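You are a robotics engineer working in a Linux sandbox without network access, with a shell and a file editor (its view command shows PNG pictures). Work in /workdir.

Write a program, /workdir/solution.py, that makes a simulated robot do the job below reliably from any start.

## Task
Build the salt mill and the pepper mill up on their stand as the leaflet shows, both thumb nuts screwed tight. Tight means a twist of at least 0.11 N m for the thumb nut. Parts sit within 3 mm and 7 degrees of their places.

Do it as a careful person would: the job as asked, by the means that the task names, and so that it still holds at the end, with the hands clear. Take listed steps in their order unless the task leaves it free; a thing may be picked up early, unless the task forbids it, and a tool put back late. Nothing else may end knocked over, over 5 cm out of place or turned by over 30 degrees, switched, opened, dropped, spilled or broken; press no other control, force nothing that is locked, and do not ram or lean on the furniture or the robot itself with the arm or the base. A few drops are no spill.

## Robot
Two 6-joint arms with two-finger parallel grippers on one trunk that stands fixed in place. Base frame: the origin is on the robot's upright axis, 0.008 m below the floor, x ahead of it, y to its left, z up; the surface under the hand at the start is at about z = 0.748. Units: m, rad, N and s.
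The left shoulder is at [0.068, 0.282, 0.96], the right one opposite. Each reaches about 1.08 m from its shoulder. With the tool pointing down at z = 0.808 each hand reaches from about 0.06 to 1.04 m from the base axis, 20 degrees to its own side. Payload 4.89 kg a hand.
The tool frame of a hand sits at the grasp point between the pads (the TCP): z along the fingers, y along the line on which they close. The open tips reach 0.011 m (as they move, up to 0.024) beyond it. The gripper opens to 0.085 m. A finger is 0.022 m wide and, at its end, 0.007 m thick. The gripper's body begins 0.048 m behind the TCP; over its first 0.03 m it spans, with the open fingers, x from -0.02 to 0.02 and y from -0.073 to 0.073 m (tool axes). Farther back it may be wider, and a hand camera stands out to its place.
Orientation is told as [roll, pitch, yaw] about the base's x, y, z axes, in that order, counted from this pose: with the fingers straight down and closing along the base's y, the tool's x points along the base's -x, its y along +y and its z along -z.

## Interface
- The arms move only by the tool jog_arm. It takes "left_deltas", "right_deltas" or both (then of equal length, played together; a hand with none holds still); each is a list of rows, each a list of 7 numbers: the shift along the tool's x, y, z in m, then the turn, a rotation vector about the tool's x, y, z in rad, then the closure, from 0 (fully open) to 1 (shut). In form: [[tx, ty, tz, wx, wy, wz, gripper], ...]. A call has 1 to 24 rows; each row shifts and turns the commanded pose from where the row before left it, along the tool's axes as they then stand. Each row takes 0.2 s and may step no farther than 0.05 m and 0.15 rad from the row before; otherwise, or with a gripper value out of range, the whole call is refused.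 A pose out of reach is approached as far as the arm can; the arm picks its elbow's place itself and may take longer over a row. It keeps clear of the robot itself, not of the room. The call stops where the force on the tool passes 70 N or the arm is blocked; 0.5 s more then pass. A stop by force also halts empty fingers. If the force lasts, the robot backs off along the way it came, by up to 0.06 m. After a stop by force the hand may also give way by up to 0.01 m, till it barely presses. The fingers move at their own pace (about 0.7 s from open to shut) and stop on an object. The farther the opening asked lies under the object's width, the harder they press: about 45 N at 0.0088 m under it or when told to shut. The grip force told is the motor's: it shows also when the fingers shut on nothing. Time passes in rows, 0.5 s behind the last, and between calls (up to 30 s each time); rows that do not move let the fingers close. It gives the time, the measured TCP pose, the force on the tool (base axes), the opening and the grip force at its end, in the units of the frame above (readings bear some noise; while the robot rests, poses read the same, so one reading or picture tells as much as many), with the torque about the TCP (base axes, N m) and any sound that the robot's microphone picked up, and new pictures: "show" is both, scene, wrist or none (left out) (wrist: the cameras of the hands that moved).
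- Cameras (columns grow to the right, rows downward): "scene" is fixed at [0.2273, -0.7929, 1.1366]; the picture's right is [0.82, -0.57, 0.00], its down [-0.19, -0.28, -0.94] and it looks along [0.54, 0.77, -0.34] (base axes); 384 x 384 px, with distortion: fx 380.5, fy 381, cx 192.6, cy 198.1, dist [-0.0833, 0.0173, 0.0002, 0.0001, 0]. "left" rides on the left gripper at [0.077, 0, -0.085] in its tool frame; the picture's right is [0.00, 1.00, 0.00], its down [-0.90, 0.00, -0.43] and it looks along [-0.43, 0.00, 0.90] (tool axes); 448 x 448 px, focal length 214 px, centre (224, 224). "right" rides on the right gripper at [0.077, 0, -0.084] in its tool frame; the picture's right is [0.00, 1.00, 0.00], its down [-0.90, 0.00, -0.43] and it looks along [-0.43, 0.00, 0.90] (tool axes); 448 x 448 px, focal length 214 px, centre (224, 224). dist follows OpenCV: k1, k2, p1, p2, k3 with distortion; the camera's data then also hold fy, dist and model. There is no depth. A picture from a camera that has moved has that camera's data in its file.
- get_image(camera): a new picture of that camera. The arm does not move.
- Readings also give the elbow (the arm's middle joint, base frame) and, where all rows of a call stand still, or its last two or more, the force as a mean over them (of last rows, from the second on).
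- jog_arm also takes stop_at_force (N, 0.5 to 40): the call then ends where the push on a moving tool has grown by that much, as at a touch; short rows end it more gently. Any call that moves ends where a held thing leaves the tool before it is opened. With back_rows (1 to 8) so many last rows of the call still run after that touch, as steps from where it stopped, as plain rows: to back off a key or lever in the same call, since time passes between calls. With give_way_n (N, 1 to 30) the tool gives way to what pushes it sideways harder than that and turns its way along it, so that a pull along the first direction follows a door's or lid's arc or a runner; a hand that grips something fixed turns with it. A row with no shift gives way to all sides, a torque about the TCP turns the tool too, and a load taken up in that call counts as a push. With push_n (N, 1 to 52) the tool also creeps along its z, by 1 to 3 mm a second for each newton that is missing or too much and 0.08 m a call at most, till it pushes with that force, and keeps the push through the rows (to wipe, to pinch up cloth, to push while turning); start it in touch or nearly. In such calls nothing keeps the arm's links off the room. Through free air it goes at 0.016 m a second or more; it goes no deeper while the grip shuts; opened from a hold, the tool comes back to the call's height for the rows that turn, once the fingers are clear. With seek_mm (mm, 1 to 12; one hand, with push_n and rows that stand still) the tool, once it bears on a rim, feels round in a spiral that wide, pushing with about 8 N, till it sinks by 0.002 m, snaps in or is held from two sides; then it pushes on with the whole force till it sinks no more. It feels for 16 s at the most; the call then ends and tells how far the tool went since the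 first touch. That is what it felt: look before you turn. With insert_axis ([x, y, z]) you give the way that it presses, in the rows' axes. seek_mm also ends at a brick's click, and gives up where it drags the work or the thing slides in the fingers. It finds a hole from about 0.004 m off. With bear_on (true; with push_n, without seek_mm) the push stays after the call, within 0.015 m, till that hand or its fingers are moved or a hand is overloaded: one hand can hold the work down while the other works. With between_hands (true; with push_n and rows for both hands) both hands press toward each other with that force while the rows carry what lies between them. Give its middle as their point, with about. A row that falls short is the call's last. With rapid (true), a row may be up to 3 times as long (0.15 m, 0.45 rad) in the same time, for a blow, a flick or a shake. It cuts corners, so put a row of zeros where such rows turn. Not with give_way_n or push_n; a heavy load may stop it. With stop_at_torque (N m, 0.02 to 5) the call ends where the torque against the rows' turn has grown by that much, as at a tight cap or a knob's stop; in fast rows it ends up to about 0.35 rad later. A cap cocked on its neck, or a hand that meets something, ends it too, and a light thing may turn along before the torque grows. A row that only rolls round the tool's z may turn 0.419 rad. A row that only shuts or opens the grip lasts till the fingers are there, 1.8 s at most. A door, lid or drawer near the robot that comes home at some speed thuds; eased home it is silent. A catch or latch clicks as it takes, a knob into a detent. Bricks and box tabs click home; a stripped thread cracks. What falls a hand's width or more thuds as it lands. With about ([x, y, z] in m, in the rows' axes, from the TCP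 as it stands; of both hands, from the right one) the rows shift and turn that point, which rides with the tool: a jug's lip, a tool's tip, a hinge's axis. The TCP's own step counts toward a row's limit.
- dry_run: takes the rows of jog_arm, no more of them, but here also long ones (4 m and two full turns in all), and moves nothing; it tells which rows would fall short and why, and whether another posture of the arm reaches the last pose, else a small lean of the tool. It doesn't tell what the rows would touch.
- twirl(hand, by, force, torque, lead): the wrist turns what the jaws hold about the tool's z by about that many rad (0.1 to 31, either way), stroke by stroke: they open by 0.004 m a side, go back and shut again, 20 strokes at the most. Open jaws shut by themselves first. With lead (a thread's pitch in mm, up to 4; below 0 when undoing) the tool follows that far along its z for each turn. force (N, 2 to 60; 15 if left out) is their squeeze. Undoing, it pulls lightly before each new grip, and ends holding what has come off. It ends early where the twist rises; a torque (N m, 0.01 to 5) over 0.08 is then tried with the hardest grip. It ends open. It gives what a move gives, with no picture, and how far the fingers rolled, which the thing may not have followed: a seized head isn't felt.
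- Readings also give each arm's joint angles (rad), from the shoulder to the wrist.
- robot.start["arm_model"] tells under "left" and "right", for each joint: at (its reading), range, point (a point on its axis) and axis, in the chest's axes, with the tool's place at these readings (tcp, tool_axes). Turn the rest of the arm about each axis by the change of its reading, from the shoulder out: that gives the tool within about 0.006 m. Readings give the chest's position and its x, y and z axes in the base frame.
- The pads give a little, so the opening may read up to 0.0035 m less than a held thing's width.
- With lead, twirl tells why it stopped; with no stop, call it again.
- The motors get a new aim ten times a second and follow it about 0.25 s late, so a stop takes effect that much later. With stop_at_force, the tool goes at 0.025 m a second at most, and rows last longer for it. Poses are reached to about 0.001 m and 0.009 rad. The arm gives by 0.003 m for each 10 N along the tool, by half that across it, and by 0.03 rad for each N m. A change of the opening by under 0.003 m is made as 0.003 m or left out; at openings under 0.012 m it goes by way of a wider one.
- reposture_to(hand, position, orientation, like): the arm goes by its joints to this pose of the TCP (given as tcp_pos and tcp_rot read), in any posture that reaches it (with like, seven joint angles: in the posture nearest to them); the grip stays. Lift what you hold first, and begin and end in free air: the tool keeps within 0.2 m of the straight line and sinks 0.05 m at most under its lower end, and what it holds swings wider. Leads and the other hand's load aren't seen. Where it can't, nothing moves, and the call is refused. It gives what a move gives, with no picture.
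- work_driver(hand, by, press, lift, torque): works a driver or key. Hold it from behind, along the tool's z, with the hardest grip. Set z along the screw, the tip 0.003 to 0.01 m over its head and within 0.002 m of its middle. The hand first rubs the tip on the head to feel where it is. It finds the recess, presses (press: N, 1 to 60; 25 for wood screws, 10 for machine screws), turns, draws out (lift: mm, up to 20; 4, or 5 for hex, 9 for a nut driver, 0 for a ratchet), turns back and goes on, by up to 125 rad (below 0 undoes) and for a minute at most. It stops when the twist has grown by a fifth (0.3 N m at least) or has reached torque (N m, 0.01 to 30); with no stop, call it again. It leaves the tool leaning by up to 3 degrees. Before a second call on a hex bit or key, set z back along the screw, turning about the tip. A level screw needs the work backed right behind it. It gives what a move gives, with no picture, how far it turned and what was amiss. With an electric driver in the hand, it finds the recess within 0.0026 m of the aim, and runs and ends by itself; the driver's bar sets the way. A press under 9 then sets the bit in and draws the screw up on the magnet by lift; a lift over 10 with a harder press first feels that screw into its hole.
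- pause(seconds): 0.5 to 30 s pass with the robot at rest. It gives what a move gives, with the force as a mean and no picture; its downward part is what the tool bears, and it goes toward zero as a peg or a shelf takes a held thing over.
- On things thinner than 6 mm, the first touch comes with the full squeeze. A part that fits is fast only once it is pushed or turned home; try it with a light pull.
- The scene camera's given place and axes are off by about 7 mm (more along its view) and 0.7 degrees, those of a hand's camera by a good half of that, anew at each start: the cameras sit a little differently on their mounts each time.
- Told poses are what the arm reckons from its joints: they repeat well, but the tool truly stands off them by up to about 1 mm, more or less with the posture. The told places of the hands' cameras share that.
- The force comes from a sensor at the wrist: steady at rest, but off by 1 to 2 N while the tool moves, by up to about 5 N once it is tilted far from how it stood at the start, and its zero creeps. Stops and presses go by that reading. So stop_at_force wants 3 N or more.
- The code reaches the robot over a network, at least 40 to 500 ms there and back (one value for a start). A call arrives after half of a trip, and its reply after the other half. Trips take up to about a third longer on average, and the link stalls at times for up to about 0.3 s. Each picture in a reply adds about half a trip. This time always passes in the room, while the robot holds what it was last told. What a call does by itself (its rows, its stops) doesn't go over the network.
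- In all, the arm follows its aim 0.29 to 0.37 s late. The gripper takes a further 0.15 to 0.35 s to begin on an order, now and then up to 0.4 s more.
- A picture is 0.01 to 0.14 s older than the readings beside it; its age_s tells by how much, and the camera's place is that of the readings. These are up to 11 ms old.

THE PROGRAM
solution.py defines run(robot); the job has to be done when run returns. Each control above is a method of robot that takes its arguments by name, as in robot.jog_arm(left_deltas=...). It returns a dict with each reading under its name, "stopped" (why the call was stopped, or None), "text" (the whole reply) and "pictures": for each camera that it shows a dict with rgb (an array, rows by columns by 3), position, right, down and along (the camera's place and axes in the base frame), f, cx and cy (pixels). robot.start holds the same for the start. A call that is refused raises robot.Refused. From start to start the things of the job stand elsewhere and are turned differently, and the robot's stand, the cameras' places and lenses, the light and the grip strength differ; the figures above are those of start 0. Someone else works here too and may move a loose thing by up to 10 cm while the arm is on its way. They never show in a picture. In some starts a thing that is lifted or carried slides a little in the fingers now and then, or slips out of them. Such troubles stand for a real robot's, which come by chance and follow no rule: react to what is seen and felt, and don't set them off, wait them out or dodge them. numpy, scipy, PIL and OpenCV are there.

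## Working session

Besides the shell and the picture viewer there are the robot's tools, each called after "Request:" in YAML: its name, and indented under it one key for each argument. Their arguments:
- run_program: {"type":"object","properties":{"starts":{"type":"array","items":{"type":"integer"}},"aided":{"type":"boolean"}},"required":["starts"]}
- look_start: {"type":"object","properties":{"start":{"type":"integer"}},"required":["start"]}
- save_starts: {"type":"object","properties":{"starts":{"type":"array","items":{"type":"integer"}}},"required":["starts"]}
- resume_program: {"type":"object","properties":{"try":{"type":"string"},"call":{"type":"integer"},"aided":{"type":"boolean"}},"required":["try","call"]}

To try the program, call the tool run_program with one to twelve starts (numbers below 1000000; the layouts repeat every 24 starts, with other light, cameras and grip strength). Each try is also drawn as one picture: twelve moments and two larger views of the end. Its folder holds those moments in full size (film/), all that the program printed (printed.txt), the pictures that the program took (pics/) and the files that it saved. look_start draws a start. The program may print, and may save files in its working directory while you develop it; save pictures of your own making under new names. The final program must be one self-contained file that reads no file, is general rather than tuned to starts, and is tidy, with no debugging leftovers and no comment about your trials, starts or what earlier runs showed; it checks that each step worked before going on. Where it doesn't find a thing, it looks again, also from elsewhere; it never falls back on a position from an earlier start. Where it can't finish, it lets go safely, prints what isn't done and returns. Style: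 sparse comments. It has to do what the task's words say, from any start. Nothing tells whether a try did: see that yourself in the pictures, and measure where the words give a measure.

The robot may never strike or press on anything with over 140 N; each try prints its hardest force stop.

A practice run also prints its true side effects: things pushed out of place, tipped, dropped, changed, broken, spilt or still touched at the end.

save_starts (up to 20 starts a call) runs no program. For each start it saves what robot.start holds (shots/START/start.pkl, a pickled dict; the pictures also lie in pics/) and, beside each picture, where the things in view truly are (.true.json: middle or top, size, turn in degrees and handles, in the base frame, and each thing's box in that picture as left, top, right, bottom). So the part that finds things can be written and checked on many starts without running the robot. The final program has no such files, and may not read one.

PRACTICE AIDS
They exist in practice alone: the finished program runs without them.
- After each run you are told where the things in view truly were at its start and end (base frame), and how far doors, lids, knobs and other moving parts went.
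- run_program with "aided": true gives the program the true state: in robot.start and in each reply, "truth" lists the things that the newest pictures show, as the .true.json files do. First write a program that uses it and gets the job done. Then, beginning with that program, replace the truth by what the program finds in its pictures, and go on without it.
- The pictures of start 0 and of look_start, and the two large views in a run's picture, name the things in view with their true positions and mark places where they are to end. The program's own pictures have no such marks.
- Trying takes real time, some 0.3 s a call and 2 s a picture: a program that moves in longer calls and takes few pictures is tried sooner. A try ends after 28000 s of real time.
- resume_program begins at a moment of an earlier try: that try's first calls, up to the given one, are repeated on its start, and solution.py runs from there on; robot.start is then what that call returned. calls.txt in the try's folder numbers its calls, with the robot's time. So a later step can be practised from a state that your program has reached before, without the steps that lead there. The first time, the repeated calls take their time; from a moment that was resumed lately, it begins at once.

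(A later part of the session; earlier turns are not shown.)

```bash
cd /workdir && cat src/e_world.py src/f_arm.py src/g_plan.py
```

```text
# ---------------------------------------------------------------- the table and what is on it

ORDER = ('shaft', 'ring', 'spring', 'bush', 'body', 'guide', 'head', 'nut')
MILLS = ('salt', 'pepper')
LEVELS = dict(shaft=0, ring=0, spring=18.6, bush=39.6, body=3.6, guide=81.6, head=87.6, nut=120.6)
WORK_WIDTH, WORK_DEPTH, PARKED_WIDTH = .62, .76, .66
SURE, LIKELY, POSSIBLE = .75, .5, .3


class Room:
    def __init__(self, views, stand):
        self.stand, self.scale = stand, stand.scale
        self.table = stand.top[2] - STAND_TOP * self.scale
        self.leaflet, (self.wall, self.front) = spot_backdrop(views, self.table, stand)
        self.leftward = np.cross(self.front, UP)
        self.boards, self.pins, self.loose, self.in_hand, self.mistaken = [], [], [], [], []
        self.mills = {mill: [] for mill in MILLS}

    def home(self, kind, mill):
        rise = LEVELS[kind] * MM + SHAPES[kind].height / 2
        part = Part(kind, self.stand.seat(mill) + UP * rise * self.scale, UP, self.scale)
        part.rating = 1.
        return part

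    def things(self):
        return self.loose + self.mills['salt'] + self.mills['pepper']

    def ground(self, places):
        points = np.c_[places, np.full(len(places), self.table)]
        for slab in self.boards + [self.stand]:
            points[slab.distance(points) < 0, 2] = slab.top[2]
        return points

    def tiles(self, around, radius, step):
        """Points on the ground where a part could be."""
        offsets = lattice(radius, step, 2)
        points = self.ground(around[:2] + offsets[norm(offsets) < radius])
        depth = (points - self.wall) @ self.front
        return points[(self.leaflet.distance(points) > -step / 2) & (depth > .04) & (depth < WORK_DEPTH)
                      & (abs((points - self.stand.top) @ self.leftward) < WORK_WIDTH)]

    def distance(self, points, ignore=(), ground=True):
        """How far the points are from everything; exact up to 0.09 m."""
        flat = points.reshape(-1, 3)
        low, high = flat.min(0) - .17, flat.max(0) + .17
        left = np.maximum(WORK_WIDTH + .07 - (points - self.stand.top) @ self.leftward, PARKED_WIDTH - points[..., 1])
        gap = np.minimum((points - self.wall) @ self.front - .02, left)
        near = [p for p in self.things() if p not in ignore and (p.middle > low).all() and (p.middle < high).all()]
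        for thing in near + [self.leaflet] + ground * (self.boards + self.pins + [self.stand]):
            gap = np.minimum(gap, thing.distance(points))
        return np.minimum(gap, points[..., 2] - self.table) if ground else gap

    def props(self, part):
        """Whether there is anything that this part could lean on."""
        hull = part.middle + (part.hull() - part.middle) * 1.15
        return np.ptp(self.ground(hull[:, :2])[:, 2]) > 0 or any(
            thing.distance(hull).min() < 0 for thing in self.things() + self.pins + [self.leaflet]
            if thing.distance(part.middle) > 0)

    def doubt(self, part):
        """The stand's edges and lettering are easily taken for a small part."""
        lettering = min(label.distance(part.middle) for label in self.stand.labels()) < .012
        return .15 * (self.stand.distance(part.middle - UP * .03) < .01) + .45 * (lettering and part.kind == 'spring')

    def uncharted(self):
        """The height up to which parts that are not located for sure may stand."""
        known = [part.kind for part in self.things() + self.in_hand if part.rating > LIKELY]
        heights = [SHAPES[kind].height for kind in ORDER if known.count(kind) < 2]
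        return self.table + (max(heights) + BOARD_TOP) * self.scale if heights else self.table

    def taken(self, part):
        """Whether something known already fills this part's place."""
        core = part.middle + part.axis * part.height * np.array([[-.4], [0], [.4]])
        pegs = [norm(level(part.middle - self.stand.seat(mill))) < .012 for mill in MILLS]
        fixed = [slab.distance(part.hull()).min() < -.006 for slab in self.boards + [self.stand, self.leaflet]]
        others = self.things() + [ghost for ghost in self.mistaken if ghost.kind == part.kind]
        return any(pegs + fixed + [thing.distance(core).min() < .3 * part.radius for thing in others])

    def candidates(self, kind, views, tiles, count):
        """The likeliest parts of a kind on these tiles, best first."""
        step, guesses, found = .004 if SHAPES[kind].radius > .015 else .04 / 15, [], []
        for tile in tiles:
            near = best_views(views, tile, 4)
            patch = self.ground(tile[:2] + lattice(.03, .003, 2)) + UP * .01
            if near and np.mean([norm(sample(v.grain(), v.project(patch))) > .5 for v in near]) > .03:
                scores, middles = resting_guesses(kind, near, tile, self, .02, step)
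                scores[0] += .05
                i = scores.argmax()
                guesses.append((scores[i], Part(kind, middles[i], SHAPES[kind].poses[i], self.scale), near))
        guesses = sorted((g for g in guesses if not self.taken(g[1])), key=lambda g: -g[0])[:8 * count]
        rough = [(part.settle(near, (3,)).rate(near), near) for _, part, near in guesses]
        for part, near in sorted(rough, key=lambda pair: self.doubt(pair[0]) - pair[0].rating):
            if len(found) < count and all(other.distance(part.middle) > .003 for other in found):
                found.append(examine(kind, best_views(views, part.middle, 5) or near, part.middle, self, .012))
        return sorted(found, key=lambda part: -part.rating)


# ---------------------------------------------------------------- arms

UPPER_ARM, FOREARM, STRETCH, ROLL_LIMIT = .425, .392, .8, 2.95
GRAIN = 1.2 * MM


def finger_points(shut, spread):
    """Corners of the room that the fingers take between these two openings."""
    tip, inner, outer = tip_reach(shut), shut / 2, spread / 2 + .007
    points = [(x, y, tip - z) for x in (-.011, 0, .011) for y in (inner, outer) for z in (0, .012, .026)]
    points += [(x, outer + .007, tip - z) for x in (-.008, .008) for z in (.006, .02, .036)]
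    return np.array([(x, side * y, z) for x, y, z in points for side in (-1, 1)])


def hand_balls(width):
    """Balls (x, y, z, radius) that hold the gripper behind its fingers, and the camera."""
    h, tip = width / 2 / MM, tip_reach(width) / MM
    half = [(x, y, z, 12) for x in (-10, 10)
            for y, z in ((h + 12, tip - 46), (h + 24, tip - 50), (h / 2 + 41, tip / 2 - 62), (60, -74))]
    half += [(0, 12, -68, 22), (0, 30, -88, 26), (-42, 6, -102, 23)]
    middle = [(83, 0, -100, 23), (55, 0, -118, 18)] + [(0, 0, -z, 46) for z in (125, 160, 200, 242)]
    return np.array(half + [(x, -y, z, r) for x, y, z, r in half] + middle) * MM


def carried(points, tcps, tools):
    return tcps[:, None] + points @ tools.swapaxes(1, 2)


class Arm:
    def __init__(self, robot, name):
        self.robot, self.name, self.side = robot, name, 1 if name == 'left' else -1
        self.shoulder = np.array([.06, .42 * self.side, .96])
        self.rest = np.array([.33, .38 * self.side, 1.05])
        self.mount, self.closure, self.held = Mount(), 0., None
        self.read(robot.start)

    def read(self, reply):
        self.reply, self.stopped = reply, reply.get('stopped')
        self.tcp, self.width = np.array(reply[self.name + '_tcp_pos']), reply[self.name + '_width']
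        self.tool = Rotation.from_euler('xyz', reply[self.name + '_tcp_rot']).as_matrix() @ TOOL_DOWN
        self.roll = -self.side * reply[self.name + '_joint angles'][-1]

    def load(self):
        return self.held.moved(self.tcp, self.tool)

    def picture(self):
        picture = self.robot.get_image(camera=self.name)['pictures'][self.name]
        return View(picture, self.mount, self.tcp, self.tool, self.width)

    def wrist(self, tcps, ways):
        """The last joint's place, the axis of the elbow and that of the middle wrist joint."""
        centre = tcps - .242 * ways
        x, y, _ = (centre - self.shoulder).T
        hinge = heading(np.arctan2(y, x) + self.side * np.arcsin(np.minimum(.134 / np.hypot(x, y), 1)) + np.pi / 2)
        return centre, hinge, unit(np.cross(ways, hinge))

    def rolls(self, tcps, tools):
        out = self.wrist(tcps, tools[..., 2])[2]
        return np.arctan2(dot(out, tools[..., 1]), -dot(out, tools[..., 0]))

    def links(self, tcps, tools, strain=0.):
        """Points along the wrist and forearm, and whether the poses are in reach."""
        centre, hinge, out = self.wrist(tcps, tools[..., 2])
        knuckle = centre - .1 * out
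        end = knuckle + self.side * .134 * hinge
        span, way = norm(end - self.shoulder)[:, None], unit(end - self.shoulder)
        along = (span ** 2 + UPPER_ARM ** 2 - FOREARM ** 2) / (2 * span)
        elbow = self.shoulder + way * along + np.cross(way, hinge) * np.sqrt(np.maximum(UPPER_ARM ** 2 - along ** 2, 0))
        points = [centre - .04 * tools[..., 2], knuckle - .02 * out, (knuckle + end) / 2]
        points += [end + (elbow - end) * k for k in (0, .15, .3, .5)]
        in_reach = (span[:, 0] < STRETCH + strain) & (centre[:, 0] > .27 - strain)
        return np.stack(points, 1), in_reach

    def reaches(self, tcps, tools):
        hand = carried(np.array([[0, 0, 0], LENS, [0, 0, -.242]]), tcps, tools)
        own_side = (-self.side * hand[..., 1] < .12 + 1.6 * np.maximum(hand[..., 0] - .45, 0)).all(1)
        return self.links(tcps, tools)[1] & own_side & (abs(self.rolls(tcps, tools)) < ROLL_LIMIT)

    def from_other(self, points):
        """How far the points are from the other arm when that is parked."""
        return norm(np.maximum(points * [1, self.side, -1] + [-.39, .3, 1.02], 0))

    def body_gap(self, distance, tcps, tools, width):
        balls, links = hand_balls(width), self.links(tcps, tools)[0]
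        points = np.hstack([carried(balls[:, :3], tcps, tools), links])
        radii = np.r_[balls[:, 3], [.06] * links.shape[1]]
        return (np.minimum(distance(points), self.from_other(points)) - radii).min(1)

    def gap(self, room, tcps, tools):
        def distance(points):
            return np.minimum(room.distance(points), points[..., 2] - room.uncharted())

        width = max(self.width, FULL_OPEN * (1 - self.closure))
        tips = finger_points(min(self.width, FULL_OPEN * (1 - self.closure)), width)
        if self.held:
            tips = np.vstack([tips, self.held.hull()])
        return np.minimum(distance(carried(tips, tcps, tools)).min(1), self.body_gap(distance, tcps, tools, width))

    def jog(self, rows, **options):
        rows = [[*map(float, row), float(self.closure)] for row in rows]
        for first in range(0, len(rows), 24):
            self.read(self.robot.jog_arm(**{self.name + '_deltas': rows[first:first + 24]}, **options))
            if self.held and ('left the tool' in (self.stopped or '') or self.width < .002):
                raise Slipped(f'the {self.held.kind} slipped out of the fingers')
            if self.stopped and not options:
                raise Trouble(self.stopped)
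            if self.stopped:
                return

    def open_to(self, width):
        self.closure = np.clip(1 - width / FULL_OPEN, 0, 1)
        self.jog(np.zeros((2, 6)))

    def sweep(self, start, tcp, tool):
        """Poses from start to the goal, on which the last joint stays within its range."""
        first, last = self.roll + wrap(self.rolls(start, self.tool) - self.roll), self.rolls(tcp, tool)
        least = int(max(norm(tcp - start) / .045, abs(last - first) / .3)) + 1
        for count in range(least, least + 60):
            k = np.linspace(0, 1, count + 1)[:, None]
            tcps, ways = start + k * (tcp - start), unit(self.tool[:, 2] + k * (tool - self.tool)[:, 2])
            out, rolls = self.wrist(tcps, ways)[2], first + k * (last - first)
            x = -np.cos(rolls) * out - np.sin(rolls) * np.cross(ways, out)
            tools = np.stack([x, np.cross(ways, x), ways], -1)
            tools[0] = self.tool
            if norm(turn_vector(tools[:-1].swapaxes(1, 2) @ tools[1:])).max() < .145:
                return tcps, tools
        raise Trouble('the arm is not in the posture that its moves are planned for')

    def over(self, tcp, tool, height, inward):
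        """Where a climb from the pose to this height ends, drawn in as far as the reach demands."""
        top = np.r_[tcp[:2], max(tcp[2], height)]
        tops = top + (inward + np.arange(0, .05, .005)[:, None]) * unit(level(self.shoulder * [1, .5, 1] - tcp))
        return tops[self.links(tops, tool[None], .01)[1].argmax()] if height > tcp[2] else top

    def go(self, tcp, tool, height=0., inward=0.):
        """Moves to the pose by way of this height."""
        def climb(low, high):
            first = (high - low) * UP if norm(level(high - low)) < MM else UP * min(.07, high[2] - low[2])
            return [first, high - low - first]

        start, end = self.over(self.tcp, self.tool, height, inward), self.over(tcp, tool, height, inward)
        tcps, tools = self.sweep(start, end, tool)
        back = tools[:-1].swapaxes(1, 2)
        rows = [row for leg in climb(self.tcp, start) for row in straight(leg @ self.tool)]
        rows += [*np.c_[(back @ np.diff(tcps, axis=0)[..., None])[..., 0], turn_vector(back @ tools[1:])], np.zeros(6)]
        self.jog(rows + [row for leg in climb(tcp, end)[::-1] for row in straight(-leg @ tool)])

    def way(self, room, tcp, tool):
        """The lowest way to the pose that keeps clear of everything, or None."""
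        heights, ways = np.arange(min(self.tcp[2], tcp[2]), max(room.table + .42, tcp[2] + .02), .015), []
        for way in [(height, inward) for inward in (0, .06, .14) for height in heights]:
            tcps, tools = self.sweep(self.over(self.tcp, self.tool, *way), self.over(tcp, tool, *way), tool)
            halfway = (tcps[1:] + tcps[:-1]) / 2, (tools[1:] + tools[:-1]) / 2
            gap = min(self.gap(room, tcps, tools).min(), self.gap(room, *halfway).min())
            ways.append((gap - .01 * (not self.links(tcps, tools, .012)[1].all()), way))
            if ways[-1][0] > .016 + way[1] / 3:
                break
        gap, way = max(ways)
        return way if gap > 0 else None

    def travel(self, room, tcp, tool, detour=True):
        way = self.way(room, tcp, tool)
        if way:
            self.go(tcp, tool, *way)
        elif detour:
            self.travel(room, self.rest, aimed(0), False)
            self.travel(room, tcp, tool, False)
        else:
            raise Trouble('there is no clear way for the arm')

    def shift(self, by, pace=.045, **options):
        self.jog(straight(by @ self.tool, pace) or np.zeros((1, 6)), **options)

    def trim(self, tcp, tool, about=np.zeros(3)):
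        """Takes out what is left of the error, as it counts at the point about (tool axes)."""
        for _ in range(3):
            twist = turn_vector(self.tool.T @ tool)
            twist *= abs(twist) > .011
            error = (tcp + tool @ about - self.tcp) @ self.tool - turn(twist) @ about
            row = np.r_[np.round(error / GRAIN) * GRAIN, twist].clip(-.028, .028)
            if not row.any():
                return
            self.jog([row, np.zeros(6)])

    def lower(self, height, pace, force=4):
        """Goes down to this height; tells how far above it a touch came."""
        if self.tcp[2] > height:
            self.shift(UP * (height - self.tcp[2]), pace, stop_at_force=force)
        return self.tcp[2] - height

    def feel_down(self, stages):
        """Goes down by stages, each a height and a pace; tells whether it touched."""
        for height, pace in stages:
            if self.tcp[2] > height + MM / 2:
                self.lower(height, pace)
                if self.stopped:
                    return True
        return False


def straight(by, pace=.045):
    count = int(np.ceil(norm(by) / pace - 1e-3))
    return [np.r_[by / count, 0, 0, 0]] * count + [np.zeros(6)] if count else []


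# ---------------------------------------------------------------- grasps

# Width, stretch of the side to hold, lowest point for the fingers (all mm), and leans of the hand to fit it.
HOLDS = dict(shaft=(5.8, 100, 131, 95, (0, .2, .4)), ring=(35.6, 5, 18.5, 5.8, (.62,)),
             spring=(11, 2, 20, 2, (.45, .55)), bush=(16.2, .5, 10.5, -6, (.4, .5, .62)),
             body=(45.5, 74, 84, 60, (0, .2, .4)), guide=(35.3, 6, 14, 6.3, (0, .2, .4)),
             head=(47.3, 5, 21, 2, (0, .2, .4)), nut=(21.7, 3, 13.5, 2.5, (0,)))
REVERSIBLE = ('spring', 'bush')
TILT_LIMIT = 1.02
LEANS = np.array([0, .2, .35, .5, .6, .7, .8, .95, 1.2, 1.4, 1.7, 2, 2.2, 2.4, 2.55, 2.8, 3.1])
SETTLES_FROM = dict(shaft=0, ring=.3, spring=0, bush=.5, body=0, guide=.3, head=.2, nut=.25)


class Grasp:
    """A hand's pose on a part; lean is the angle between the fingers and the part's downward axis."""

    def __init__(self, arm, part, tcp, tool, lean, spread, merit):
        self.arm, self.tcp, self.tool, self.lean, self.spread, self.merit = arm, tcp, tool, lean, spread, merit
        self.width = HOLDS[part.kind][0] * MM * part.scale
        self.held = part.moved(-tcp @ tool, tool.T)


def hold_places(part, lean, floor):
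    """Places of the finger tips (along the part, across it) and how well the pads hold there."""
    _, low, high, _ = np.array(HOLDS[part.kind][:4]) * MM * part.scale
    up, aside = np.mgrid[low - .014:high:.0012, -.009:.0091:.003 if part.upright else .001].reshape(2, -1)
    side = np.linspace(low, high, 21) - up[:, None]
    x = aside[:, None] * np.cos(lean) - side * np.sin(lean)
    z = aside[:, None] * np.sin(lean) + side * np.cos(lean)
    depth = np.minimum(.011 - abs(x), np.minimum(z + .0005, .036 - z))
    contact = np.clip(depth / .003, 0, 1).mean(1) * (high - low)
    keep = (contact > .002) & (depth.max(1) > .0025) & (up - .011 * abs(np.sin(lean)) >= floor)
    return up[keep], aside[keep], np.log(contact[keep] / .01) + 50 * depth.max(1)[keep] - 25 * abs(aside[keep])


def grasps(room, arms, part, leans, floor=-1., centred=False, under=()):
    """The best clear grasps on the part for each arm and lean, best first."""
    width, found, ignore = HOLDS[part.kind][0] * MM * part.scale, [], [part, *under]
    frames = part.axes.T @ turn(UP * YAWS[:, None])
    for lean in leans:
        tools = frames @ aimed(0, lean)
        usable = np.flatnonzero((tools[:, 2, 2] < -np.cos(TILT_LIMIT)) & (abs(tools[:, 2, 1]) < .2))
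        up, aside, hold = hold_places(part, lean, floor)
        i, k = (a.ravel() for a in np.meshgrid(usable, np.flatnonzero((abs(aside) < 1e-6) | (not centred))))
        if not len(i):
            continue
        tools = tools[i]
        tcps = (part.foot + up[k, None] * part.axis + aside[k, None] * frames[i, :, 0]
                - tip_reach(width) * tools[..., 2])
        for spread in (width + .016, width + .008):
            tips = carried(finger_points(width, spread), tcps, tools)
            fingers = np.minimum(room.distance(tips, ignore), room.distance(tips, ignore, False) - .002).min(1)
            merit = (hold[k] + np.log(np.clip(fingers, 1e-4, .003) / .003) / 2 + 30 * (spread - width)
                     + 2 * (-tools[:, 2, 2] - 1) - abs(tools[:, 2, 1]))
            for arm in arms:
                clear = np.flatnonzero((fingers > .0004) & arm.reaches(tcps, tools) & arm.reaches(tcps + UP * .07, tools))
                if not len(clear):
                    continue
                gap = arm.body_gap(room.distance, tcps[clear], tools[clear], spread)
                total = (merit[clear] + 20 * np.minimum(gap, .015)
                         - .05 * abs(arm.rolls(tcps[clear], tools[clear]) - arm.roll)
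                         - .6 * norm(level(arm.tcp - part.middle)))
                total[gap < .002] = -np.inf
                order = np.argsort(-total)
                others = np.unique(np.round(aside[k[clear[order]]] / .004), return_index=True)[1]
                for j in order[np.union1d(np.arange(len(order))[:3], others)]:
                    if gap[j] >= .002:
                        found.append(Grasp(arm, part, tcps[clear[j]], tools[clear[j]], lean, spread, total[j]))
    return sorted(found, key=lambda grasp: -grasp.merit)


def setting(room, arm, held, width, middle, tools, rise, ignore=()):
    """The best of these ways to turn the hand for setting what it holds down at middle, or None."""
    tcps = middle - tools @ held.middle
    gap = np.minimum(arm.body_gap(lambda points: room.distance(points, ignore), tcps, tools, width + .012),
                     room.distance(carried(finger_points(width, width + .012), tcps, tools), ignore, False).min(1))
    usable = (gap > .002) & arm.reaches(tcps, tools) & arm.reaches(tcps + UP * rise, tools)
    merit = np.where(usable, 40 * np.minimum(gap, .025) - .1 * abs(arm.rolls(tcps, tools) - arm.roll), -np.inf)
    return (tcps[merit.argmax()], tools[merit.argmax()]) if usable.any() else None


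def mill_setting(room, arm, held, width, mill, yaws=YAWS):
    home = room.home(held.kind, mill)
    tools = turn(UP * yaws[:, None]) @ swing(TOOL_DOWN @ held.axis, UP) @ TOOL_DOWN
    tip = held.foot + held.axis * entry_height(room, home, mill)
    if home.kind != 'shaft' and abs(tip[0]) < .019 and tip[2] < -.044:
        return None
    return setting(room, arm, held, width, home.middle, tools, entry_height(room, home, mill) + .02, room.mills[mill])


def entry_height(room, home, mill):
    """How far above its home a part meets the peg or the shaft."""
    top = PEG_TOP - SEAT if home.kind == 'shaft' else SHAPES['shaft'].height
    return room.stand.seat(mill)[2] + top * room.scale - home.foot[2]


def free_spots(room, arms, ignore=()):
    """Roomy places on the table that both hands reach, best first."""
    spots = room.tiles(room.stand.top, .45, .02)
    spots = spots[(spots[:, 2] == room.table) & ((spots - room.wall) @ room.front < WORK_DEPTH - .1)]
    slabs = np.min([slab.distance(spots) for slab in room.boards + [room.stand]], 0)
    space = np.minimum(room.distance(spots + UP * .01, ignore, False), slabs + .01)
    far = np.max([norm(level(spots - arm.shoulder)) for arm in arms], 0)
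    merit = np.minimum(space, .1) - np.maximum(far - .8, 0) - .3 * np.maximum(.53 - spots[:, 0], 0) - .05 * far
    chosen = []
    for i in np.argsort(-merit):
        if space[i] > .045 and len(chosen) < 20 and (norm(spots[chosen] - spots[i]) > .05).all():
            chosen.append(i)
    return spots[chosen]


def can_raise(room, arm, middle, axes, height):
    """Whether the hand has room to stand up a part that lies along each of these axes."""
    yaws = turn(UP * np.arctan2(axes[:, 1], axes[:, 0])[:, None])
    tcps, able = middle + level(axes) * (height / 2 + .03) + UP * .02, False
    for tools in (yaws @ aimed(np.pi, .6), yaws @ aimed(0, -.95)):
        able |= arm.reaches(tcps, tools) & (arm.body_gap(lambda p: room.distance(p, (), False), tcps, tools, .06) > .01)
    return able & (axes @ room.front > .2)


def table_setting(room, arm, held, width, spots):
    """How to set the held part on the table, upright if that can be, else lying or upside down: pose and merit."""
    lean = np.arctan2(-held.axis[0], -held.axis[2])
    slack = SETTLES_FROM[held.kind]
    tilts = [(share * min(slack, abs(lean)), -share * slack) for share in ((0, .5, 1) if slack else (0,))]
    tilts += [(np.pi / 2, -5)] * int(abs(lean) > 1.1) + [(np.pi, -12)] * int(abs(lean) > 2.3)
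    for tilt, merit in tilts:
        slant = lean - np.sign(lean) * tilt
        tools = turn(UP * YAWS[:, None]) @ aimed(0, slant)
        rest = held.shape.rest_height(tools[0] @ held.axis) * held.scale
        fall = max(0, .0015 - rest - ((finger_points(width, width) - held.middle) @ tools[0, 2]).min())
        for spot in spots if abs(slant) < TILT_LIMIT and fall < .0005 + .008 * slack else ():
            good = tools[can_raise(room, arm, spot + UP * rest, tools @ held.axis, held.height)] if tilt == np.pi / 2 else tools
            pose = setting(room, arm, held, width, spot + UP * (rest + fall), good, .05) if len(good) else None
            if pose:
                return pose, merit - 150 * fall - .8 * slant ** 2
    return None, -np.inf
```

```bash
cd /workdir && cat src/c_room.py dev/harness.py dev/rec.py dev/ed.py dev/mock.py
```

```text
# ---------------------------------------------------------------- stand, boards, leaflet

TABLE_GUESS = .745
PEG_OFFSET, PEG_TOP, SEAT, STAND_TOP, BOARD_TOP = (v * MM for v in (49.4, 25.2, 18., 20.2, 11.4))
BOARD_HALF = np.array([109.5, 114.]) * MM
LEAFLET_SIZE, LEAFLET_SLANT = (.42, .297), 1.05

FINGER_EDGES = dashes([[(a[0] * MM, side * a[1] * MM, a[2] * MM) for a in line] for side in (-1, 1) for line in (
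    [(-11.05, 42.85, -23), (-11.05, 42.85, 4)], [(11.35, 43.95, -23), (11.35, 43.95, 4)],
    [(-5, 42.75, 11.1), (5, 42.75, 11.1)], [(9.7, 44.3, 9.6), (9.8, 47.7, 9.7)],
    [(8.15, 55.25, -22), (8.15, 55.25, -5)], [(17.5, 21, -59), (17.5, 30, -48.6)],
    [(11.45, 8, -49.05), (11.45, 13, -49.05)], [(11.4, .7, -51), (11.4, 5.7, -49.6)])], 1.5 * MM)
STAND_RIM = dashes(np.array(frame_lines(0, 0, 95, 55.05, 0, 15)) * MM, 6 * MM)
STAND_FOOT = dashes(np.array(frame_lines(0, 0, 95, 55.05, -16, 15)) * MM, 12 * MM)
STAND_MARKS = dashes(np.vstack([frame_lines(x, *rest) for x in (-49.4, 49.4) for rest in (
    (-41.7, 24.9, 7.8, .9, 2), (0, 3.87, 3.87, 4.8, 1.3))]) * MM, 3.4 * MM)


class Slab:
    """A box that stands on the table, given by the middle of its top."""

    def __init__(self, top, yaw, half, scale=1.):
        self.top, self.yaw, self.half, self.scale = np.array(top, float), yaw, np.array(half), scale

    def to_base(self, points):
        return self.top + self.scale * np.asarray(points) @ turn(UP * self.yaw).T

    def distance(self, points):
        beyond = (points - self.top) @ turn(UP * self.yaw)
        beyond[..., :2] = np.abs(beyond[..., :2]) - self.half * self.scale
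        return norm(np.maximum(beyond, 0)) + np.minimum(beyond.max(-1), 0)

    def placed(self, edges, eye=None, facing=0):
        """Edges in the base frame; with facing, only sides turned to (1) or from (-1) the eye."""
        points, tangents = self.to_base(edges[0]), edges[1] @ turn(UP * self.yaw).T
        if not facing:
            return points, tangents
        keep = facing * dot(np.cross(tangents, UP), unit(eye - points)) > .03
        return points[keep], tangents[keep]

    def edges(self, eye, fine):
        return self.placed(dashes(frame_lines(0, 0, *self.half, -MM, .01), .008), eye, -1)

    def settle(self, views, reaches):
        for reach in reaches:
            found = []
            for view in views:
                points, tangents = self.edges(view.place, reach < 5)
                slope, offset, trust = view.match(points, tangents, reach)
                found.append(np.c_[slope[:, :2], dot(slope, np.cross(UP, points - self.top)), offset, trust])
            found = np.vstack(found)
            step = robust_step(found[:, :3], found[:, 3], found[:, 4], [100, 100, 10], 0, reach / 3)
            self.top[:2] += step[:2]
            self.yaw += step[2]

    def agreement(self, views):
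        fit, seen = np.hstack([v.agreement(*self.edges(v.place, True)) for v in views])
        return (fit * seen).sum() / max(seen.sum(), 25)


class Stand(Slab):
    def __init__(self, top, yaw, scale):
        super().__init__(top, yaw, (.095, .055), scale)

    def edges(self, eye, fine):
        sets = [self.placed(STAND_RIM, eye, -1), self.placed(STAND_FOOT, eye, 1)]
        return tuple(map(np.vstack, zip(*sets + [self.placed(STAND_MARKS)] * fine)))

    def seat(self, mill):
        return self.to_base([PEG_OFFSET * (-1 if mill == 'salt' else 1), 0, SEAT - STAND_TOP])

    def labels(self):
        return [Slab(self.to_base([x, -.0417, .02]), self.yaw, (.025, .008), self.scale) for x in (-PEG_OFFSET, PEG_OFFSET)]


class Leaflet(Slab):
    """The leaning leaflet and the room behind it, given by the middle of its foot."""

    def __init__(self, foot, yaw):
        super().__init__(foot, yaw, (LEAFLET_SIZE[0] / 2, 0))
        self.rise = np.array([0, np.cos(LEAFLET_SLANT), np.sin(LEAFLET_SLANT)])

    def edges(self, eye, fine):
        end, side = np.array([self.half[0], 0, 0]), self.rise * LEAFLET_SIZE[1]
        return self.placed(dashes([(-end, end), (end, end + side), (-end, side - end)], .008))

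    def distance(self, points):
        local = (points - self.top) @ turn(UP * self.yaw)
        beside = np.abs(local[..., 0]) - self.half[0]
        before = np.maximum(local @ [0, -self.rise[2], self.rise[1]],
                            local[..., 2] - self.rise[2] * LEAFLET_SIZE[1])
        return np.maximum(beside, before) - .004


class Plan:
    """The pictures laid over each other on a level plane; columns run along x, rows along y."""

    def __init__(self, views, height, step):
        self.origin, self.step = np.array([.3, -.8, height]), step
        self.size = round(1.05 / step), round(1.7 / step)
        self.views = views

    def layers(self):
        for view in self.views:
            lens = np.array([[view.f, 0, view.middle[0]], [0, view.f, view.middle[1]], [0, 0, 1]])
            warp = lens @ view.axes.T @ np.c_[np.eye(3)[:, :2] * self.step, self.origin - view.place]
            flags = cv2.INTER_LINEAR | cv2.WARP_INVERSE_MAP
            seen = cv2.warpPerspective(np.float32(~view.hidden), warp, self.size, flags=flags) > .99
            away = self.points() - view.place
            seen &= (away @ view.axes[:, 2] > .02) & (norm(away) < -2 * away[..., 2])
            yield view, cv2.warpPerspective(view.image, warp, self.size, flags=flags), seen

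    def points(self):
        rows, columns = np.mgrid[:self.size[1], :self.size[0]]
        return self.origin + self.step * np.stack([columns, rows, 0 * rows], -1)

    def greyness(self):
        """Near 0 on wood, near 1 on colourless things."""
        total, count = 0, 1e-3
        for view, image, seen in self.layers():
            if seen.any():
                warmth = tint_of(image)[..., 1]
                wood = np.percentile(warmth[seen], 70)
                grey = min(np.median(tint_of(view.image[view.hand])[:, 1]), wood - .3)
                total, count = total + seen * np.clip((wood - warmth) / (wood - grey), 0, 1), count + seen
        return np.float32(total / count)

    def grain(self):
        total, count = 0, .5
        for _, image, seen in self.layers():
            seen = ndimage.binary_erosion(seen)[..., None]
            total, count = total + seen * np.array(slopes(image)), count + seen
        return np.float32(grain_of(*(total / count)))

    def stencil(self, yaw, radius):
        """Coordinates of a filter's cells along and across the heading yaw."""
        n = round(radius / self.step)
        y, x = np.mgrid[-n:n + 1, -n:n + 1] * self.step
        return x * np.cos(yaw) + y * np.sin(yaw), y * np.cos(yaw) - x * np.sin(yaw)

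    def peaks(self, response, yaws, count=1, apart=.2):
        """The places and yaws where response(yaw) is highest."""
        stack = np.array([response(yaw) for yaw in yaws])
        best, points, found = stack.max(0), self.points(), []
        for _ in range(count):
            at = np.unravel_index(best.argmax(), best.shape)
            found.append((best[at], points[at], yaws[stack[(slice(None), *at)].argmax()]))
            best[norm(points - points[at]) < apart] = -1
        return found


def filtered(image, *masks):
    """The mean under the first mask less the mean of the means under the others."""
    kernel = masks[0] / masks[0].sum() - sum(m / m.sum() for m in masks[1:]) / max(len(masks) - 1, 1)
    return cv2.filter2D(image, -1, np.float32(kernel), borderType=cv2.BORDER_CONSTANT)


def spot_stand(views, height, scale):
    plan = Plan(views, height, .004)
    grey = plan.greyness()

    def response(yaw):
        u, v = plan.stencil(yaw, .15)
        beyond = np.maximum(abs(u) - .095 * scale, abs(v) - .055 * scale)
        return filtered(grey, beyond < 0, (beyond > 0) & (beyond < .02))

    score, top, yaw = plan.peaks(response, np.arange(0, np.pi, .06))[0]
    if score < .5:
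        return None
    stand = Stand(top, yaw, scale)
    label = np.array([(x, y, 0) for x in np.linspace(-.07, -.03, 6) for y in (-.047, -.042, -.037)])
    votes = 0
    for view in views:
        uv = view.project(stand.to_base(np.array([label, -label])))
        if view.shows(uv).all():
            votes += view.tint(uv)[..., 0].mean(1) @ [1, -1]
    stand.yaw += np.pi * (votes < 0)
    return stand if votes else None


def spot_boards(views, table, stand):
    plan = Plan(views, table + BOARD_TOP * stand.scale, .003)
    grain, half = blur(plan.grain(), .7), BOARD_HALF * stand.scale
    beside = stand.distance(plan.points()) > .09

    def response(yaw):
        u, v = np.abs(plan.stencil(yaw, .19))
        along = np.float32(grain @ [np.cos(2 * yaw), np.sin(2 * yaw)])
        return beside * filtered(along, (abs(u - half[0]) < .002) & (v < half[1]),
                                 (abs(v - half[1]) < .002) & (u < half[0])) / 2

    found, boards = [], []
    for score, top, yaw in plan.peaks(response, np.arange(0, np.pi, .025), 8, .04):
        board = Slab(top, yaw, BOARD_HALF, stand.scale)
        board.settle(views, (3, 2, 2))
        found.append((score + board.agreement(views), board))
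    for score, board in sorted(found, key=lambda pair: -pair[0]):
        if score > .45 and all(other.distance(board.top) > .09 for other in boards):
            boards.append(board)
    return boards[:2]


def spot_backdrop(views, table, stand):
    """The leaflet, and the wall behind it as a point and an outward normal."""
    plan = Plan(views, table, .004)
    grey, half = plan.greyness(), LEAFLET_SIZE[0] / 2
    yaws = np.arange(-.7, .7, .025) - np.pi / 2

    def foot(yaw):
        u, v = plan.stencil(yaw, .27)
        row = (v > 0) & (v < .024)
        return near * filtered(grey, row & (abs(u) < half), row & (abs(abs(u) - half - .02) < .02),
                               (v < 0) & (v > -.016) & (abs(u) < half))

    near = norm(plan.points() - stand.top) < .38
    leaflets = [Leaflet(middle, yaw) for _, middle, yaw in plan.peaks(foot, yaws, 4, .025)]
    for leaflet in leaflets:
        leaflet.settle(views, (8, 5, 3, 3))
    leaflet = max(leaflets, key=lambda leaflet: leaflet.agreement(views))
    if leaflet.agreement(views) < .3:
        raise Trouble('the leaflet was not found')
    middle, yaw = leaflet.top, leaflet.yaw
    points = plan.points()[::2, ::2] - middle
    aside = np.abs(np.abs(points @ heading(yaw)) - .45) < .15
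    best = 0, middle + .2 * heading(yaw + np.pi / 2), heading(yaw - np.pi / 2)
    for normal in heading(yaws - np.pi / 2):
        band = np.clip(-points[aside] @ normal / .01, 0, 40).astype(int)
        mean = np.bincount(band, grey[::2, ::2][aside], 41) / np.maximum(np.bincount(band, minlength=41), 1)
        rise = mean[10:40] - mean[8:38]
        if rise.max() > best[0]:
            best = rise.max(), middle - normal * .01 * (9 + rise.argmax()), normal
    return leaflet, best[1:]


def align_to_fingers(views):
    """Finds roughly where a camera sits from how it sees its own open fingers."""
    view, mount = views[0], views[0].mount
    points, tangents = view.tcp + FINGER_EDGES[0] @ view.tool.T, FINGER_EDGES[1] @ view.tool.T
    wanted = doubled(view.trace(points, tangents)[1])
    grain = grain_of(*slopes(np.mean([v.image for v in views], 0)))
    shift = np.zeros(3)
    for step, span, sigma in ((1.2 * MM, 14, 2.5), (.4 * MM, 5, 1)):
        shifts = shift + step * np.mgrid[(slice(-span, span + 1),) * 3].reshape(3, -1).T
        seen = sample(blur(grain, sigma), view.project(points - (shifts @ view.axes.T)[:, None]))
        shift = shifts[dot(seen, wanted).sum(1).argmax()]
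    mount.shift = mount.shift + shift
    for view in views:
        view.update()


def calibrate(views, stand, reaches):
    """Fits the stand's pose and size and the cameras' mounts to pictures taken with open fingers."""
    mounts = list(dict.fromkeys(v.mount for v in views))
    stiffness = np.r_[[1] * 5, ([100] * 3 + [100] * 3 + [1400] * 3) * len(mounts)]
    drift = np.zeros((len(mounts), 3))
    for reach in reaches:
        found = []
        for view in views:
            k = mounts.index(view.mount)
            points, tangents = stand.edges(view.place, reach < 5)
            fingers = view.tcp + FINGER_EDGES[0] @ view.tool.T, FINGER_EDGES[1] @ view.tool.T
            on_stand = view.match(points - drift[k], tangents, reach)
            view.hidden = np.zeros_like(view.hand)
            for at, (slope, offset, trust), fixed in ((points, on_stand, 1), (fingers[0], view.match(*fingers, 3), 0)):
                rows = np.zeros((len(at), len(stiffness)))
                arm = at - stand.top
                rows[:, :5] = fixed * np.c_[slope, dot(slope, np.cross(UP, arm)), dot(slope, arm)]
                rows[:, 5 + 9 * k:14 + 9 * k] = np.c_[
                    -slope @ view.axes, np.cross(slope, at - view.place) @ view.axes, -fixed * slope]
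                found.append(np.c_[rows, offset, trust * (1 if fixed else .3)])
        found = np.vstack(found)
        strain = np.r_[np.zeros(5), np.ravel([[m.shift, m.twist, d] for m, d in zip(mounts, drift)])]
        step = robust_step(found[:, :-2], found[:, -2], found[:, -1], stiffness, strain, reach / 3)
        stand.top, stand.yaw, stand.scale = stand.top + step[:3], stand.yaw + step[3], stand.scale * (1 + step[4])
        for mount, moved, change in zip(mounts, drift, step[5:].reshape(-1, 3, 3)):
            mount.shift, mount.twist = mount.shift + change[0], mount.twist + change[1]
            moved += change[2]
        for view in views:
            view.update()
    slate = stand.to_base([(x, y, 0) for x in (-.015, 0, .015) for y in (-.03, 0, .03)])
    for mount in mounts:
        seen = [v.tint(v.project(slate))[v.shows(v.project(slate))] for v in views if v.mount is mount]
        mount.grey = np.median(np.vstack(seen), 0)




# ---- dev harness
import pickle,time,traceback,builtins
np.set_printoptions(suppress=True,precision=1,linewidth=200)
_LOG=[];_REC=[];_J=[None];_T=[0]
def _say(*a):
    _LOG.append(f'{_T[0]:.0f} '+' '.join(map(str,a))); open('log.txt','a').write(_LOG[-1]+'\n')
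def print(*a):
    builtins.print(f'{_T[0]:.0f}',*a); _say('PRINT',*a)
def _d(p): return None if p is None else f'{p.kind}{p.middle*1e3} tilt{np.degrees(np.arccos(p.axis[2].clip(-1,1))):.0f} r{p.rating:.2f} b{p.tint[0]:.2f}'
def _pv(v):
    if not hasattr(v,'_p'): v._p=dict(png=cv2.imencode('.png',v.rgb)[1],f=v.f,cx=v.middle[0]+.5,cy=v.middle[1]+.5,position=v.told_place,right=v.told_axes[:,0],down=v.told_axes[:,1],along=v.told_axes[:,2],mount=v.mount.__dict__,tcp=v.tcp,tool=v.tool,width=v.width,truth=getattr(v,'truth',None),t=getattr(v,'t',0))
    return v._p
def _pp(p): return None if p is None else (p.kind,p.middle.copy(),p.axis.copy(),p.scale,p.rating,p.tint,p.square)
def _room(r): return dict(stand=(r.stand.top.copy(),r.stand.yaw,r.scale),table=r.table,leaflet=(r.leaflet.top,r.leaflet.yaw),wall=r.wall,front=r.front,boards=[(b.top.copy(),b.yaw,b.half,b.scale) for b in r.boards],pins=[(b.top,b.yaw,b.half,b.scale) for b in r.pins],loose=[_pp(p) for p in r.loose],mills={m:[_pp(p) for p in r.mills[m]] for m in MILLS})
def _tr(p,views):
    T=[t for v in views[::-1] for t in (getattr(v,'truth',None) or []) if p.kind in t['name'].split() and (p.kind!='shaft' or 'burr' in t['name'])]
    if not T: return ''
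    t=min(T,key=lambda t:norm(t['centre']-p.middle)); return f"| {t['name'][:5]} err{(p.middle-t['centre'])*1e3} tilt{t['tilt']}"
def _wrap(owner,name,after=None,before=None):
    f=globals()[name] if owner is None else getattr(owner,name)
    def g(*a,**k):
        if before: before(*a,**k)
        r=f(*a,**k)
        if after: after(r,*a,**k)
        return r
    if owner is None: globals()[name]=g
    else: setattr(owner,name,g)
_V=[]
def _pic(v,arm): v.truth=arm.robot.last.get('truth'); v.t=_T[0]; _V.append(v); del _V[:-8]
_wrap(Arm,'picture',_pic)
def _ex(p,kind,views,spot,room,*a,**k):
    if not a: _REC.append(('examine',kind,[_pv(v) for v in views],spot.copy(),_room(room),_pp(p))); _say('  examine',len(views),_d(p),_tr(p,views))
_wrap(None,'examine',_ex)
def _cand(r,room,kind,views,tiles,count): _REC.append(('candidates',kind,[_pv(v) for v in views],tiles,_room(room))); _say('  cand',kind,len(views),[(tuple(int(x) for x in p.middle[:2]*1e3),round(float(p.rating),2)) for p in r])
_wrap(Room,'candidates',_cand)
_wrap(Job,'survey',lambda r,j:_say('survey',j.room.stand.top*1e3,round(np.degrees(j.room.stand.yaw),1),round(j.room.scale,3),len(j.room.boards),len(j.room.loose),(j.room.leaflet.top-j.room.stand.top)*1e3,round((j.room.leaflet.top-j.room.wall)@j.room.front,2)))
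def _fit(j,k,m): _say('FIT',k,m,'call',j.robot.n); _REC.append(('fit',k,m,j.robot.n,_room(j.room),[a.mount.__dict__ for a in j.arms],list(j.done)))
_wrap(Job,'fit',before=_fit)
_wrap(Job,'pick',lambda r,j,p,g:_say('  gripped w',round((g.arm.width-g.width)*1e3,1)),lambda j,p,g:_say('  pick',g.arm.name,'lean',g.lean,'tilt',round(np.arccos(-g.tool[2,2].clip(-1,1)),2),'merit',round(g.merit,2),'held',g.held.middle*1e3))
_wrap(Job,'put_down',before=lambda j,a:_say('  put_down'))
def _hold(j,a): _V.clear(); j._h=a.held
def _held(r,j,a): _REC.append(('hold',_pp(j._h),[_pv(v) for v in _V],None,_room(j.room))); _say('  hold',_d(a.load()),_tr(a.load(),_V[-1:]),f'slide{r*1e3:.1f} st{j.room.stand.agreement(_V[-1:]):.2f}')
_wrap(Job,'check_hold',_held,_hold)
_wrap(Job,'on_mill',lambda r,j,k,m:(_say('  on_mill',_d(r)),_REC.append(('on_mill',k,[_pv(v) for v in _V[-3:]],m,_room(j.room)))))
_wrap(Job,'refind_stand',lambda r,j:_say('  stand',j.room.stand.top*1e3,np.degrees(j.room.stand.yaw)))
_wrap(Job,'mount',lambda r,j,p,g,m:_say('  after',_d(j.room.home(p.kind,m).rate(_V[-1:])),_tr(j.room.home(p.kind,m),_V[-1:])))
def _low(r,a,h,*x):
    if a.stopped: _say('    touch',round(r*1e3,1),'' if not a.held else (a.load().foot-min((_J[0].room.home(a.held.kind,m).foot for m in MILLS),key=lambda f:norm(level(f-a.load().foot))))*1e3)
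_wrap(Arm,'lower',_low)
_wrap(Job,'insert',lambda r,j,a,m,*x:_say('  seated',(a.load().foot-j.room.home(a.held.kind,m).foot)*1e3,a.reply[a.name+'_wrist_force']))
_wrap(Job,'__init__',lambda r,j,rb:_J.__setitem__(0,j))
class _R:
    def __init__(s,r): s.r=r; s.start=r.start; s.Refused=r.Refused; s.n=0; s.t0=time.time(); s.cpu=time.process_time()
    def __getattr__(s,n):
        def f(**k):
            s.cpu=time.process_time()
            if time.time()-s.t0>_LIMIT: raise TimeoutError('wall')
            s.n+=1; r=s.last=getattr(s.r,n)(**k); _T[0]=r.get('time',_T[0])
            if n=='twirl': _say('  twirl',r.get('fingers rolled'),r['stopped'],r[k['hand']+'_tcp_pos'])
            elif r.get('stopped') and 'as was asked' not in r['stopped']: _say('  STOP',s.n,r['stopped'])
            return r
        return f
_run=run; _LIMIT=4200
def _watch(r):
    import os,sys,threading
    while True:
        threading.Event().wait(5)
        if time.process_time()-r.cpu>150 or time.time()-r.t0>_LIMIT+400:
            for f in sys._current_frames().values(): _say('WATCHDOG',''.join(traceback.format_stack(f))[-900:])
            os._exit(1)
def run(robot):
    r=_R(robot)
    import threading; threading.Thread(target=_watch,args=(r,),daemon=True).start()
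    try: _run(r)
    except Exception: print(traceback.format_exc()[-900:])
    _say('cpu',round(time.process_time()))
    pickle.dump(_REC,open('rec.pkl','wb'))
import sys,time,os,glob,pickle; sys.path.insert(0,'dev')
exec(''.join(open(f).read() for f in sorted(glob.glob('src/*.py'))))
np.set_printoptions(suppress=True,precision=2,linewidth=170)
_c=open('dev/common.py').read(); exec(_c[_c.index('def kind_of'):_c.index('def setup')]+_c[_c.index('def crop'):_c.index('class TRoom')])
def rec(run,s): return pickle.load(open(f'runs/{run:03d}_start{s}/rec.pkl','rb'))
def starts(run): return sorted(int(f.split('start')[1][:-8]) for f in glob.glob(f'runs/{run:03d}_start*/rec.pkl'))
_M={}
def mkv(d):
    k=id(d['mount'])
    if k not in _M: _M[k]=(Mount(),d['mount']); _M[k][0].__dict__.update(d['mount'])
    v=View(dict(d,rgb=cv2.imdecode(d['png'],1)),_M[k][0],d['tcp'],d['tool'],d['width']); v.truth=d['truth']; v.t=d['t']; return v
def mkp(t):
    p=Part(*t[:4]); p.rating,p.tint,p.square=t[4:7]; return p
def mkroom(d):
    r=Room.__new__(Room); r.stand=Stand(*d['stand']); r.scale=r.stand.scale; r.table=d['table']; r.leaflet=Leaflet(*d['leaflet']); r.wall,r.front=d['wall'],d['front']; r.leftward=np.cross(r.front,UP)
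    r.boards=[Slab(*b) for b in d['boards']]; r.pins=[Slab(*b) for b in d['pins']]; r.loose=[mkp(p) for p in d['loose']]; r.mills={m:[mkp(p) for p in d['mills'][m]] for m in MILLS}; r.in_hand=[]; r.mistaken=[]; return r
def truths(views,kind):
    T={}
    for v in views:
        for t in v.truth or []:
            if kind_of(t['name'])==kind and 'stand' not in t['name']: T[tuple(np.round(np.array(t['centre'])/.004))]=t
    return list(T.values())
def planim(V,z,step=.002):
    P=Plan(V,z,step); tot=0;n=1e-3
    for v,im,seen in P.layers(): tot=tot+im*seen[...,None]; n=n+seen[...,None]
    return P,np.uint8(tot/n)[:,:,::-1].copy()
def drawslab(P,im,b,c=(0,255,0)):
    q=b.to_base([(x*b.half[0],y*b.half[1],0) for x,y in((-1,-1),(1,-1),(1,1),(-1,1))]); cv2.polylines(im,[np.int32(np.round((q-P.origin)[:,:2]/P.step))],1,c)
def picviews(run,s):
    import json; M={h:Mount() for h in HANDS}; V=[]
    for f in sorted(glob.glob(f'runs/{run:03d}_start{s}/pics/*t.png')):
        d=json.load(open(f[:-3]+'json')); h='left' if 'left' in f else 'right'
        if '/000_' in f: continue
        ax=np.array([d[k] for k in('right','down','along')]).T; tool=turn(turn_vector(ax@np.array([[0,1,0],[-.902,0,-.431],[-.431,0,.902]])))
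        V.append(View(dict(d,rgb=cv2.imread(f)[:,:,::-1].copy()),M[h],np.array(d['position'])-tool@LENS,tool,.0853)); V[-1].hand_name=h
    return V
def sub(f,a,b,n=1):
    import glob
    f=glob.glob(f'/workdir/src/{f}_*.py')[0] if len(f)==1 else f
    s=open(f).read(); assert a in s,('missing',a[:60]); open(f,'w').write(s.replace(a,b) if n==0 else s.replace(a,b,n))
def span(f,a,z,b):
    import glob
    f=glob.glob(f'/workdir/src/{f}_*.py')[0] if len(f)==1 else f
    s=open(f).read(); i=s.index(a); j=s.index(z,i+1) if z else len(s); open(f,'w').write(s[:i]+b+s[j:])
exec(open('dev/common.py').read())
class Mock:
    class Refused(Exception): pass
    def __init__(s,start):
        s.start=start; s.p={h:np.array(start[h+'_tcp_pos']) for h in HANDS}; s.R={h:aimed(0) for h in HANDS}; s.w={h:.0853 for h in HANDS}; s.t=0; s.hold=0
    def jog_arm(s,**k):
        h='left' if 'left_deltas' in k else 'right'; a=job.arms[HANDS.index(h)]; rows=k[h+'_deltas']; assert 0<len(rows)<=24
        for r in rows:
            assert norm(np.array(r[:3]))<=.05 and norm(np.array(r[3:6]))<=.15 and 0<=r[6]<=1,r
            s.p[h]=s.p[h]+s.R[h]@r[:3]; s.R[h]=s.R[h]@turn(r[3:6]); s.t+=max(.2,norm(np.array(r[:3]))/.025*('stop_at_force' in k))
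            if not a.reaches(s.p[h][None],s.R[h][None])[0]: 
                e=a.links(s.p[h][None],s.R[h][None])[0][0,3]-a.shoulder; s.bad=getattr(s,'bad',set())|{(round(float(norm(e)),2),round(float(a.rolls(s.p[h],s.R[h])))//3)}
        s.w[h]=.0853*(1-r[6]) if r[6]<1 else s.hold; s.t+=.9
        return {h+'_tcp_pos':s.p[h],h+'_tcp_rot':Rotation.from_matrix(s.R[h]@TOOL_DOWN).as_euler('xyz'),h+'_width':s.w[h],h+'_joint angles':[-a.side*a.rolls(s.p[h],s.R[h])],'stopped':None}
def pic(a):
    ax=a.tool@np.array([[0,1,0],[-.9,0,-.43],[-.43,0,.9]]).T
    return View(dict(rgb=np.zeros((448,448,3),np.uint8),f=213.5,cx=224,cy=224,position=a.tcp+a.tool@LENS,right=ax[:,0],down=ax[:,1],along=ax[:,2]),a.mount,a.tcp,a.tool,a.width)
Arm.picture=pic
_ex=examine; _pick=Job.pick
def pick(j,p,g): p.handled=1; j.robot.hold=g.width; out.append(f"{p.kind[:3]}{'' if p.upright else round(np.degrees(np.arccos(p.axis[2])))}{g.arm.name[0].upper()}{g.lean:g}"); _pick(j,p,g)
Job.pick=pick; Job.tighten=lambda j,a:None; Job.survey=lambda j:None; Job.check_hold=lambda *a:0; _fd=Arm.feel_down; Arm.feel_down=lambda a,st:_fd(a,st[:-1]+[(st[-1][0]+.004*(len(st)-1),.002)]) or True; _rate=Part.rate
def fake(kind,views,spot,room,*a):
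    p=min([p for p in room.loose if p.kind==kind],key=lambda p:norm(p.middle-spot)); q=Part(kind,p.middle,p.axis,p.scale); q.tint=p.tint; q.rating=1
    if getattr(p,'handled',0):
        q.axis=UP if q.axis[2]>.8 else unit(level(q.axis)); q.middle[2]=room.table+q.shape.rest_height(q.axis)*q.scale
    return q
for s in map(int,sys.argv[1:]):
    f=f'data/room{s}.pk'; examine=_ex; Part.rate=_rate
    if not os.path.exists(f):
        d,mk,st=setup(s); V=[mk(c) for c in d['survey']]; room=Room(V,st); room.boards=spot_boards(V,room.table,st)
        for k in ('ring','body','head','guide','bush','shaft','nut','spring'): room.loose+=[p for p in room.candidates(k,V,room.tiles(st.top,.66,.04),5) if not room.taken(p)][:2]
        pickle.dump((room,{k:v for k,v in d['start'].items() if k!='pictures'}),open(f,'wb'))
    room,start=pickle.load(open(f,'rb')); job=Job(Mock(start)); job.room=room; job.active=job.arms[0]; out=[]; t0=time.time()
    for p in room.loose:
        p.square=heading(.3) if p.kind=='shaft' else None; p.misses=0; p.rating=1; p.orig=True; room.in_hand=[]; room.mistaken=[]
        if p.kind=='nut' and s in(15,22): p.axis=-UP
    align_to_fingers=lambda v:0; T=room.tiles(room.stand.top,.53,.04); n=len(job.scan(T[abs((T-room.stand.top)@room.front)<.3],job.first_look()))
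    examine=fake; Part.rate=lambda p,v:p
    try: job.build()
    except Trouble as e: print('FAIL',e)
    print(s,n,round(job.robot.t),round(time.time()-t0),max(getattr(job.robot,'bad',[0])),' '.join(out),flush=True)
```

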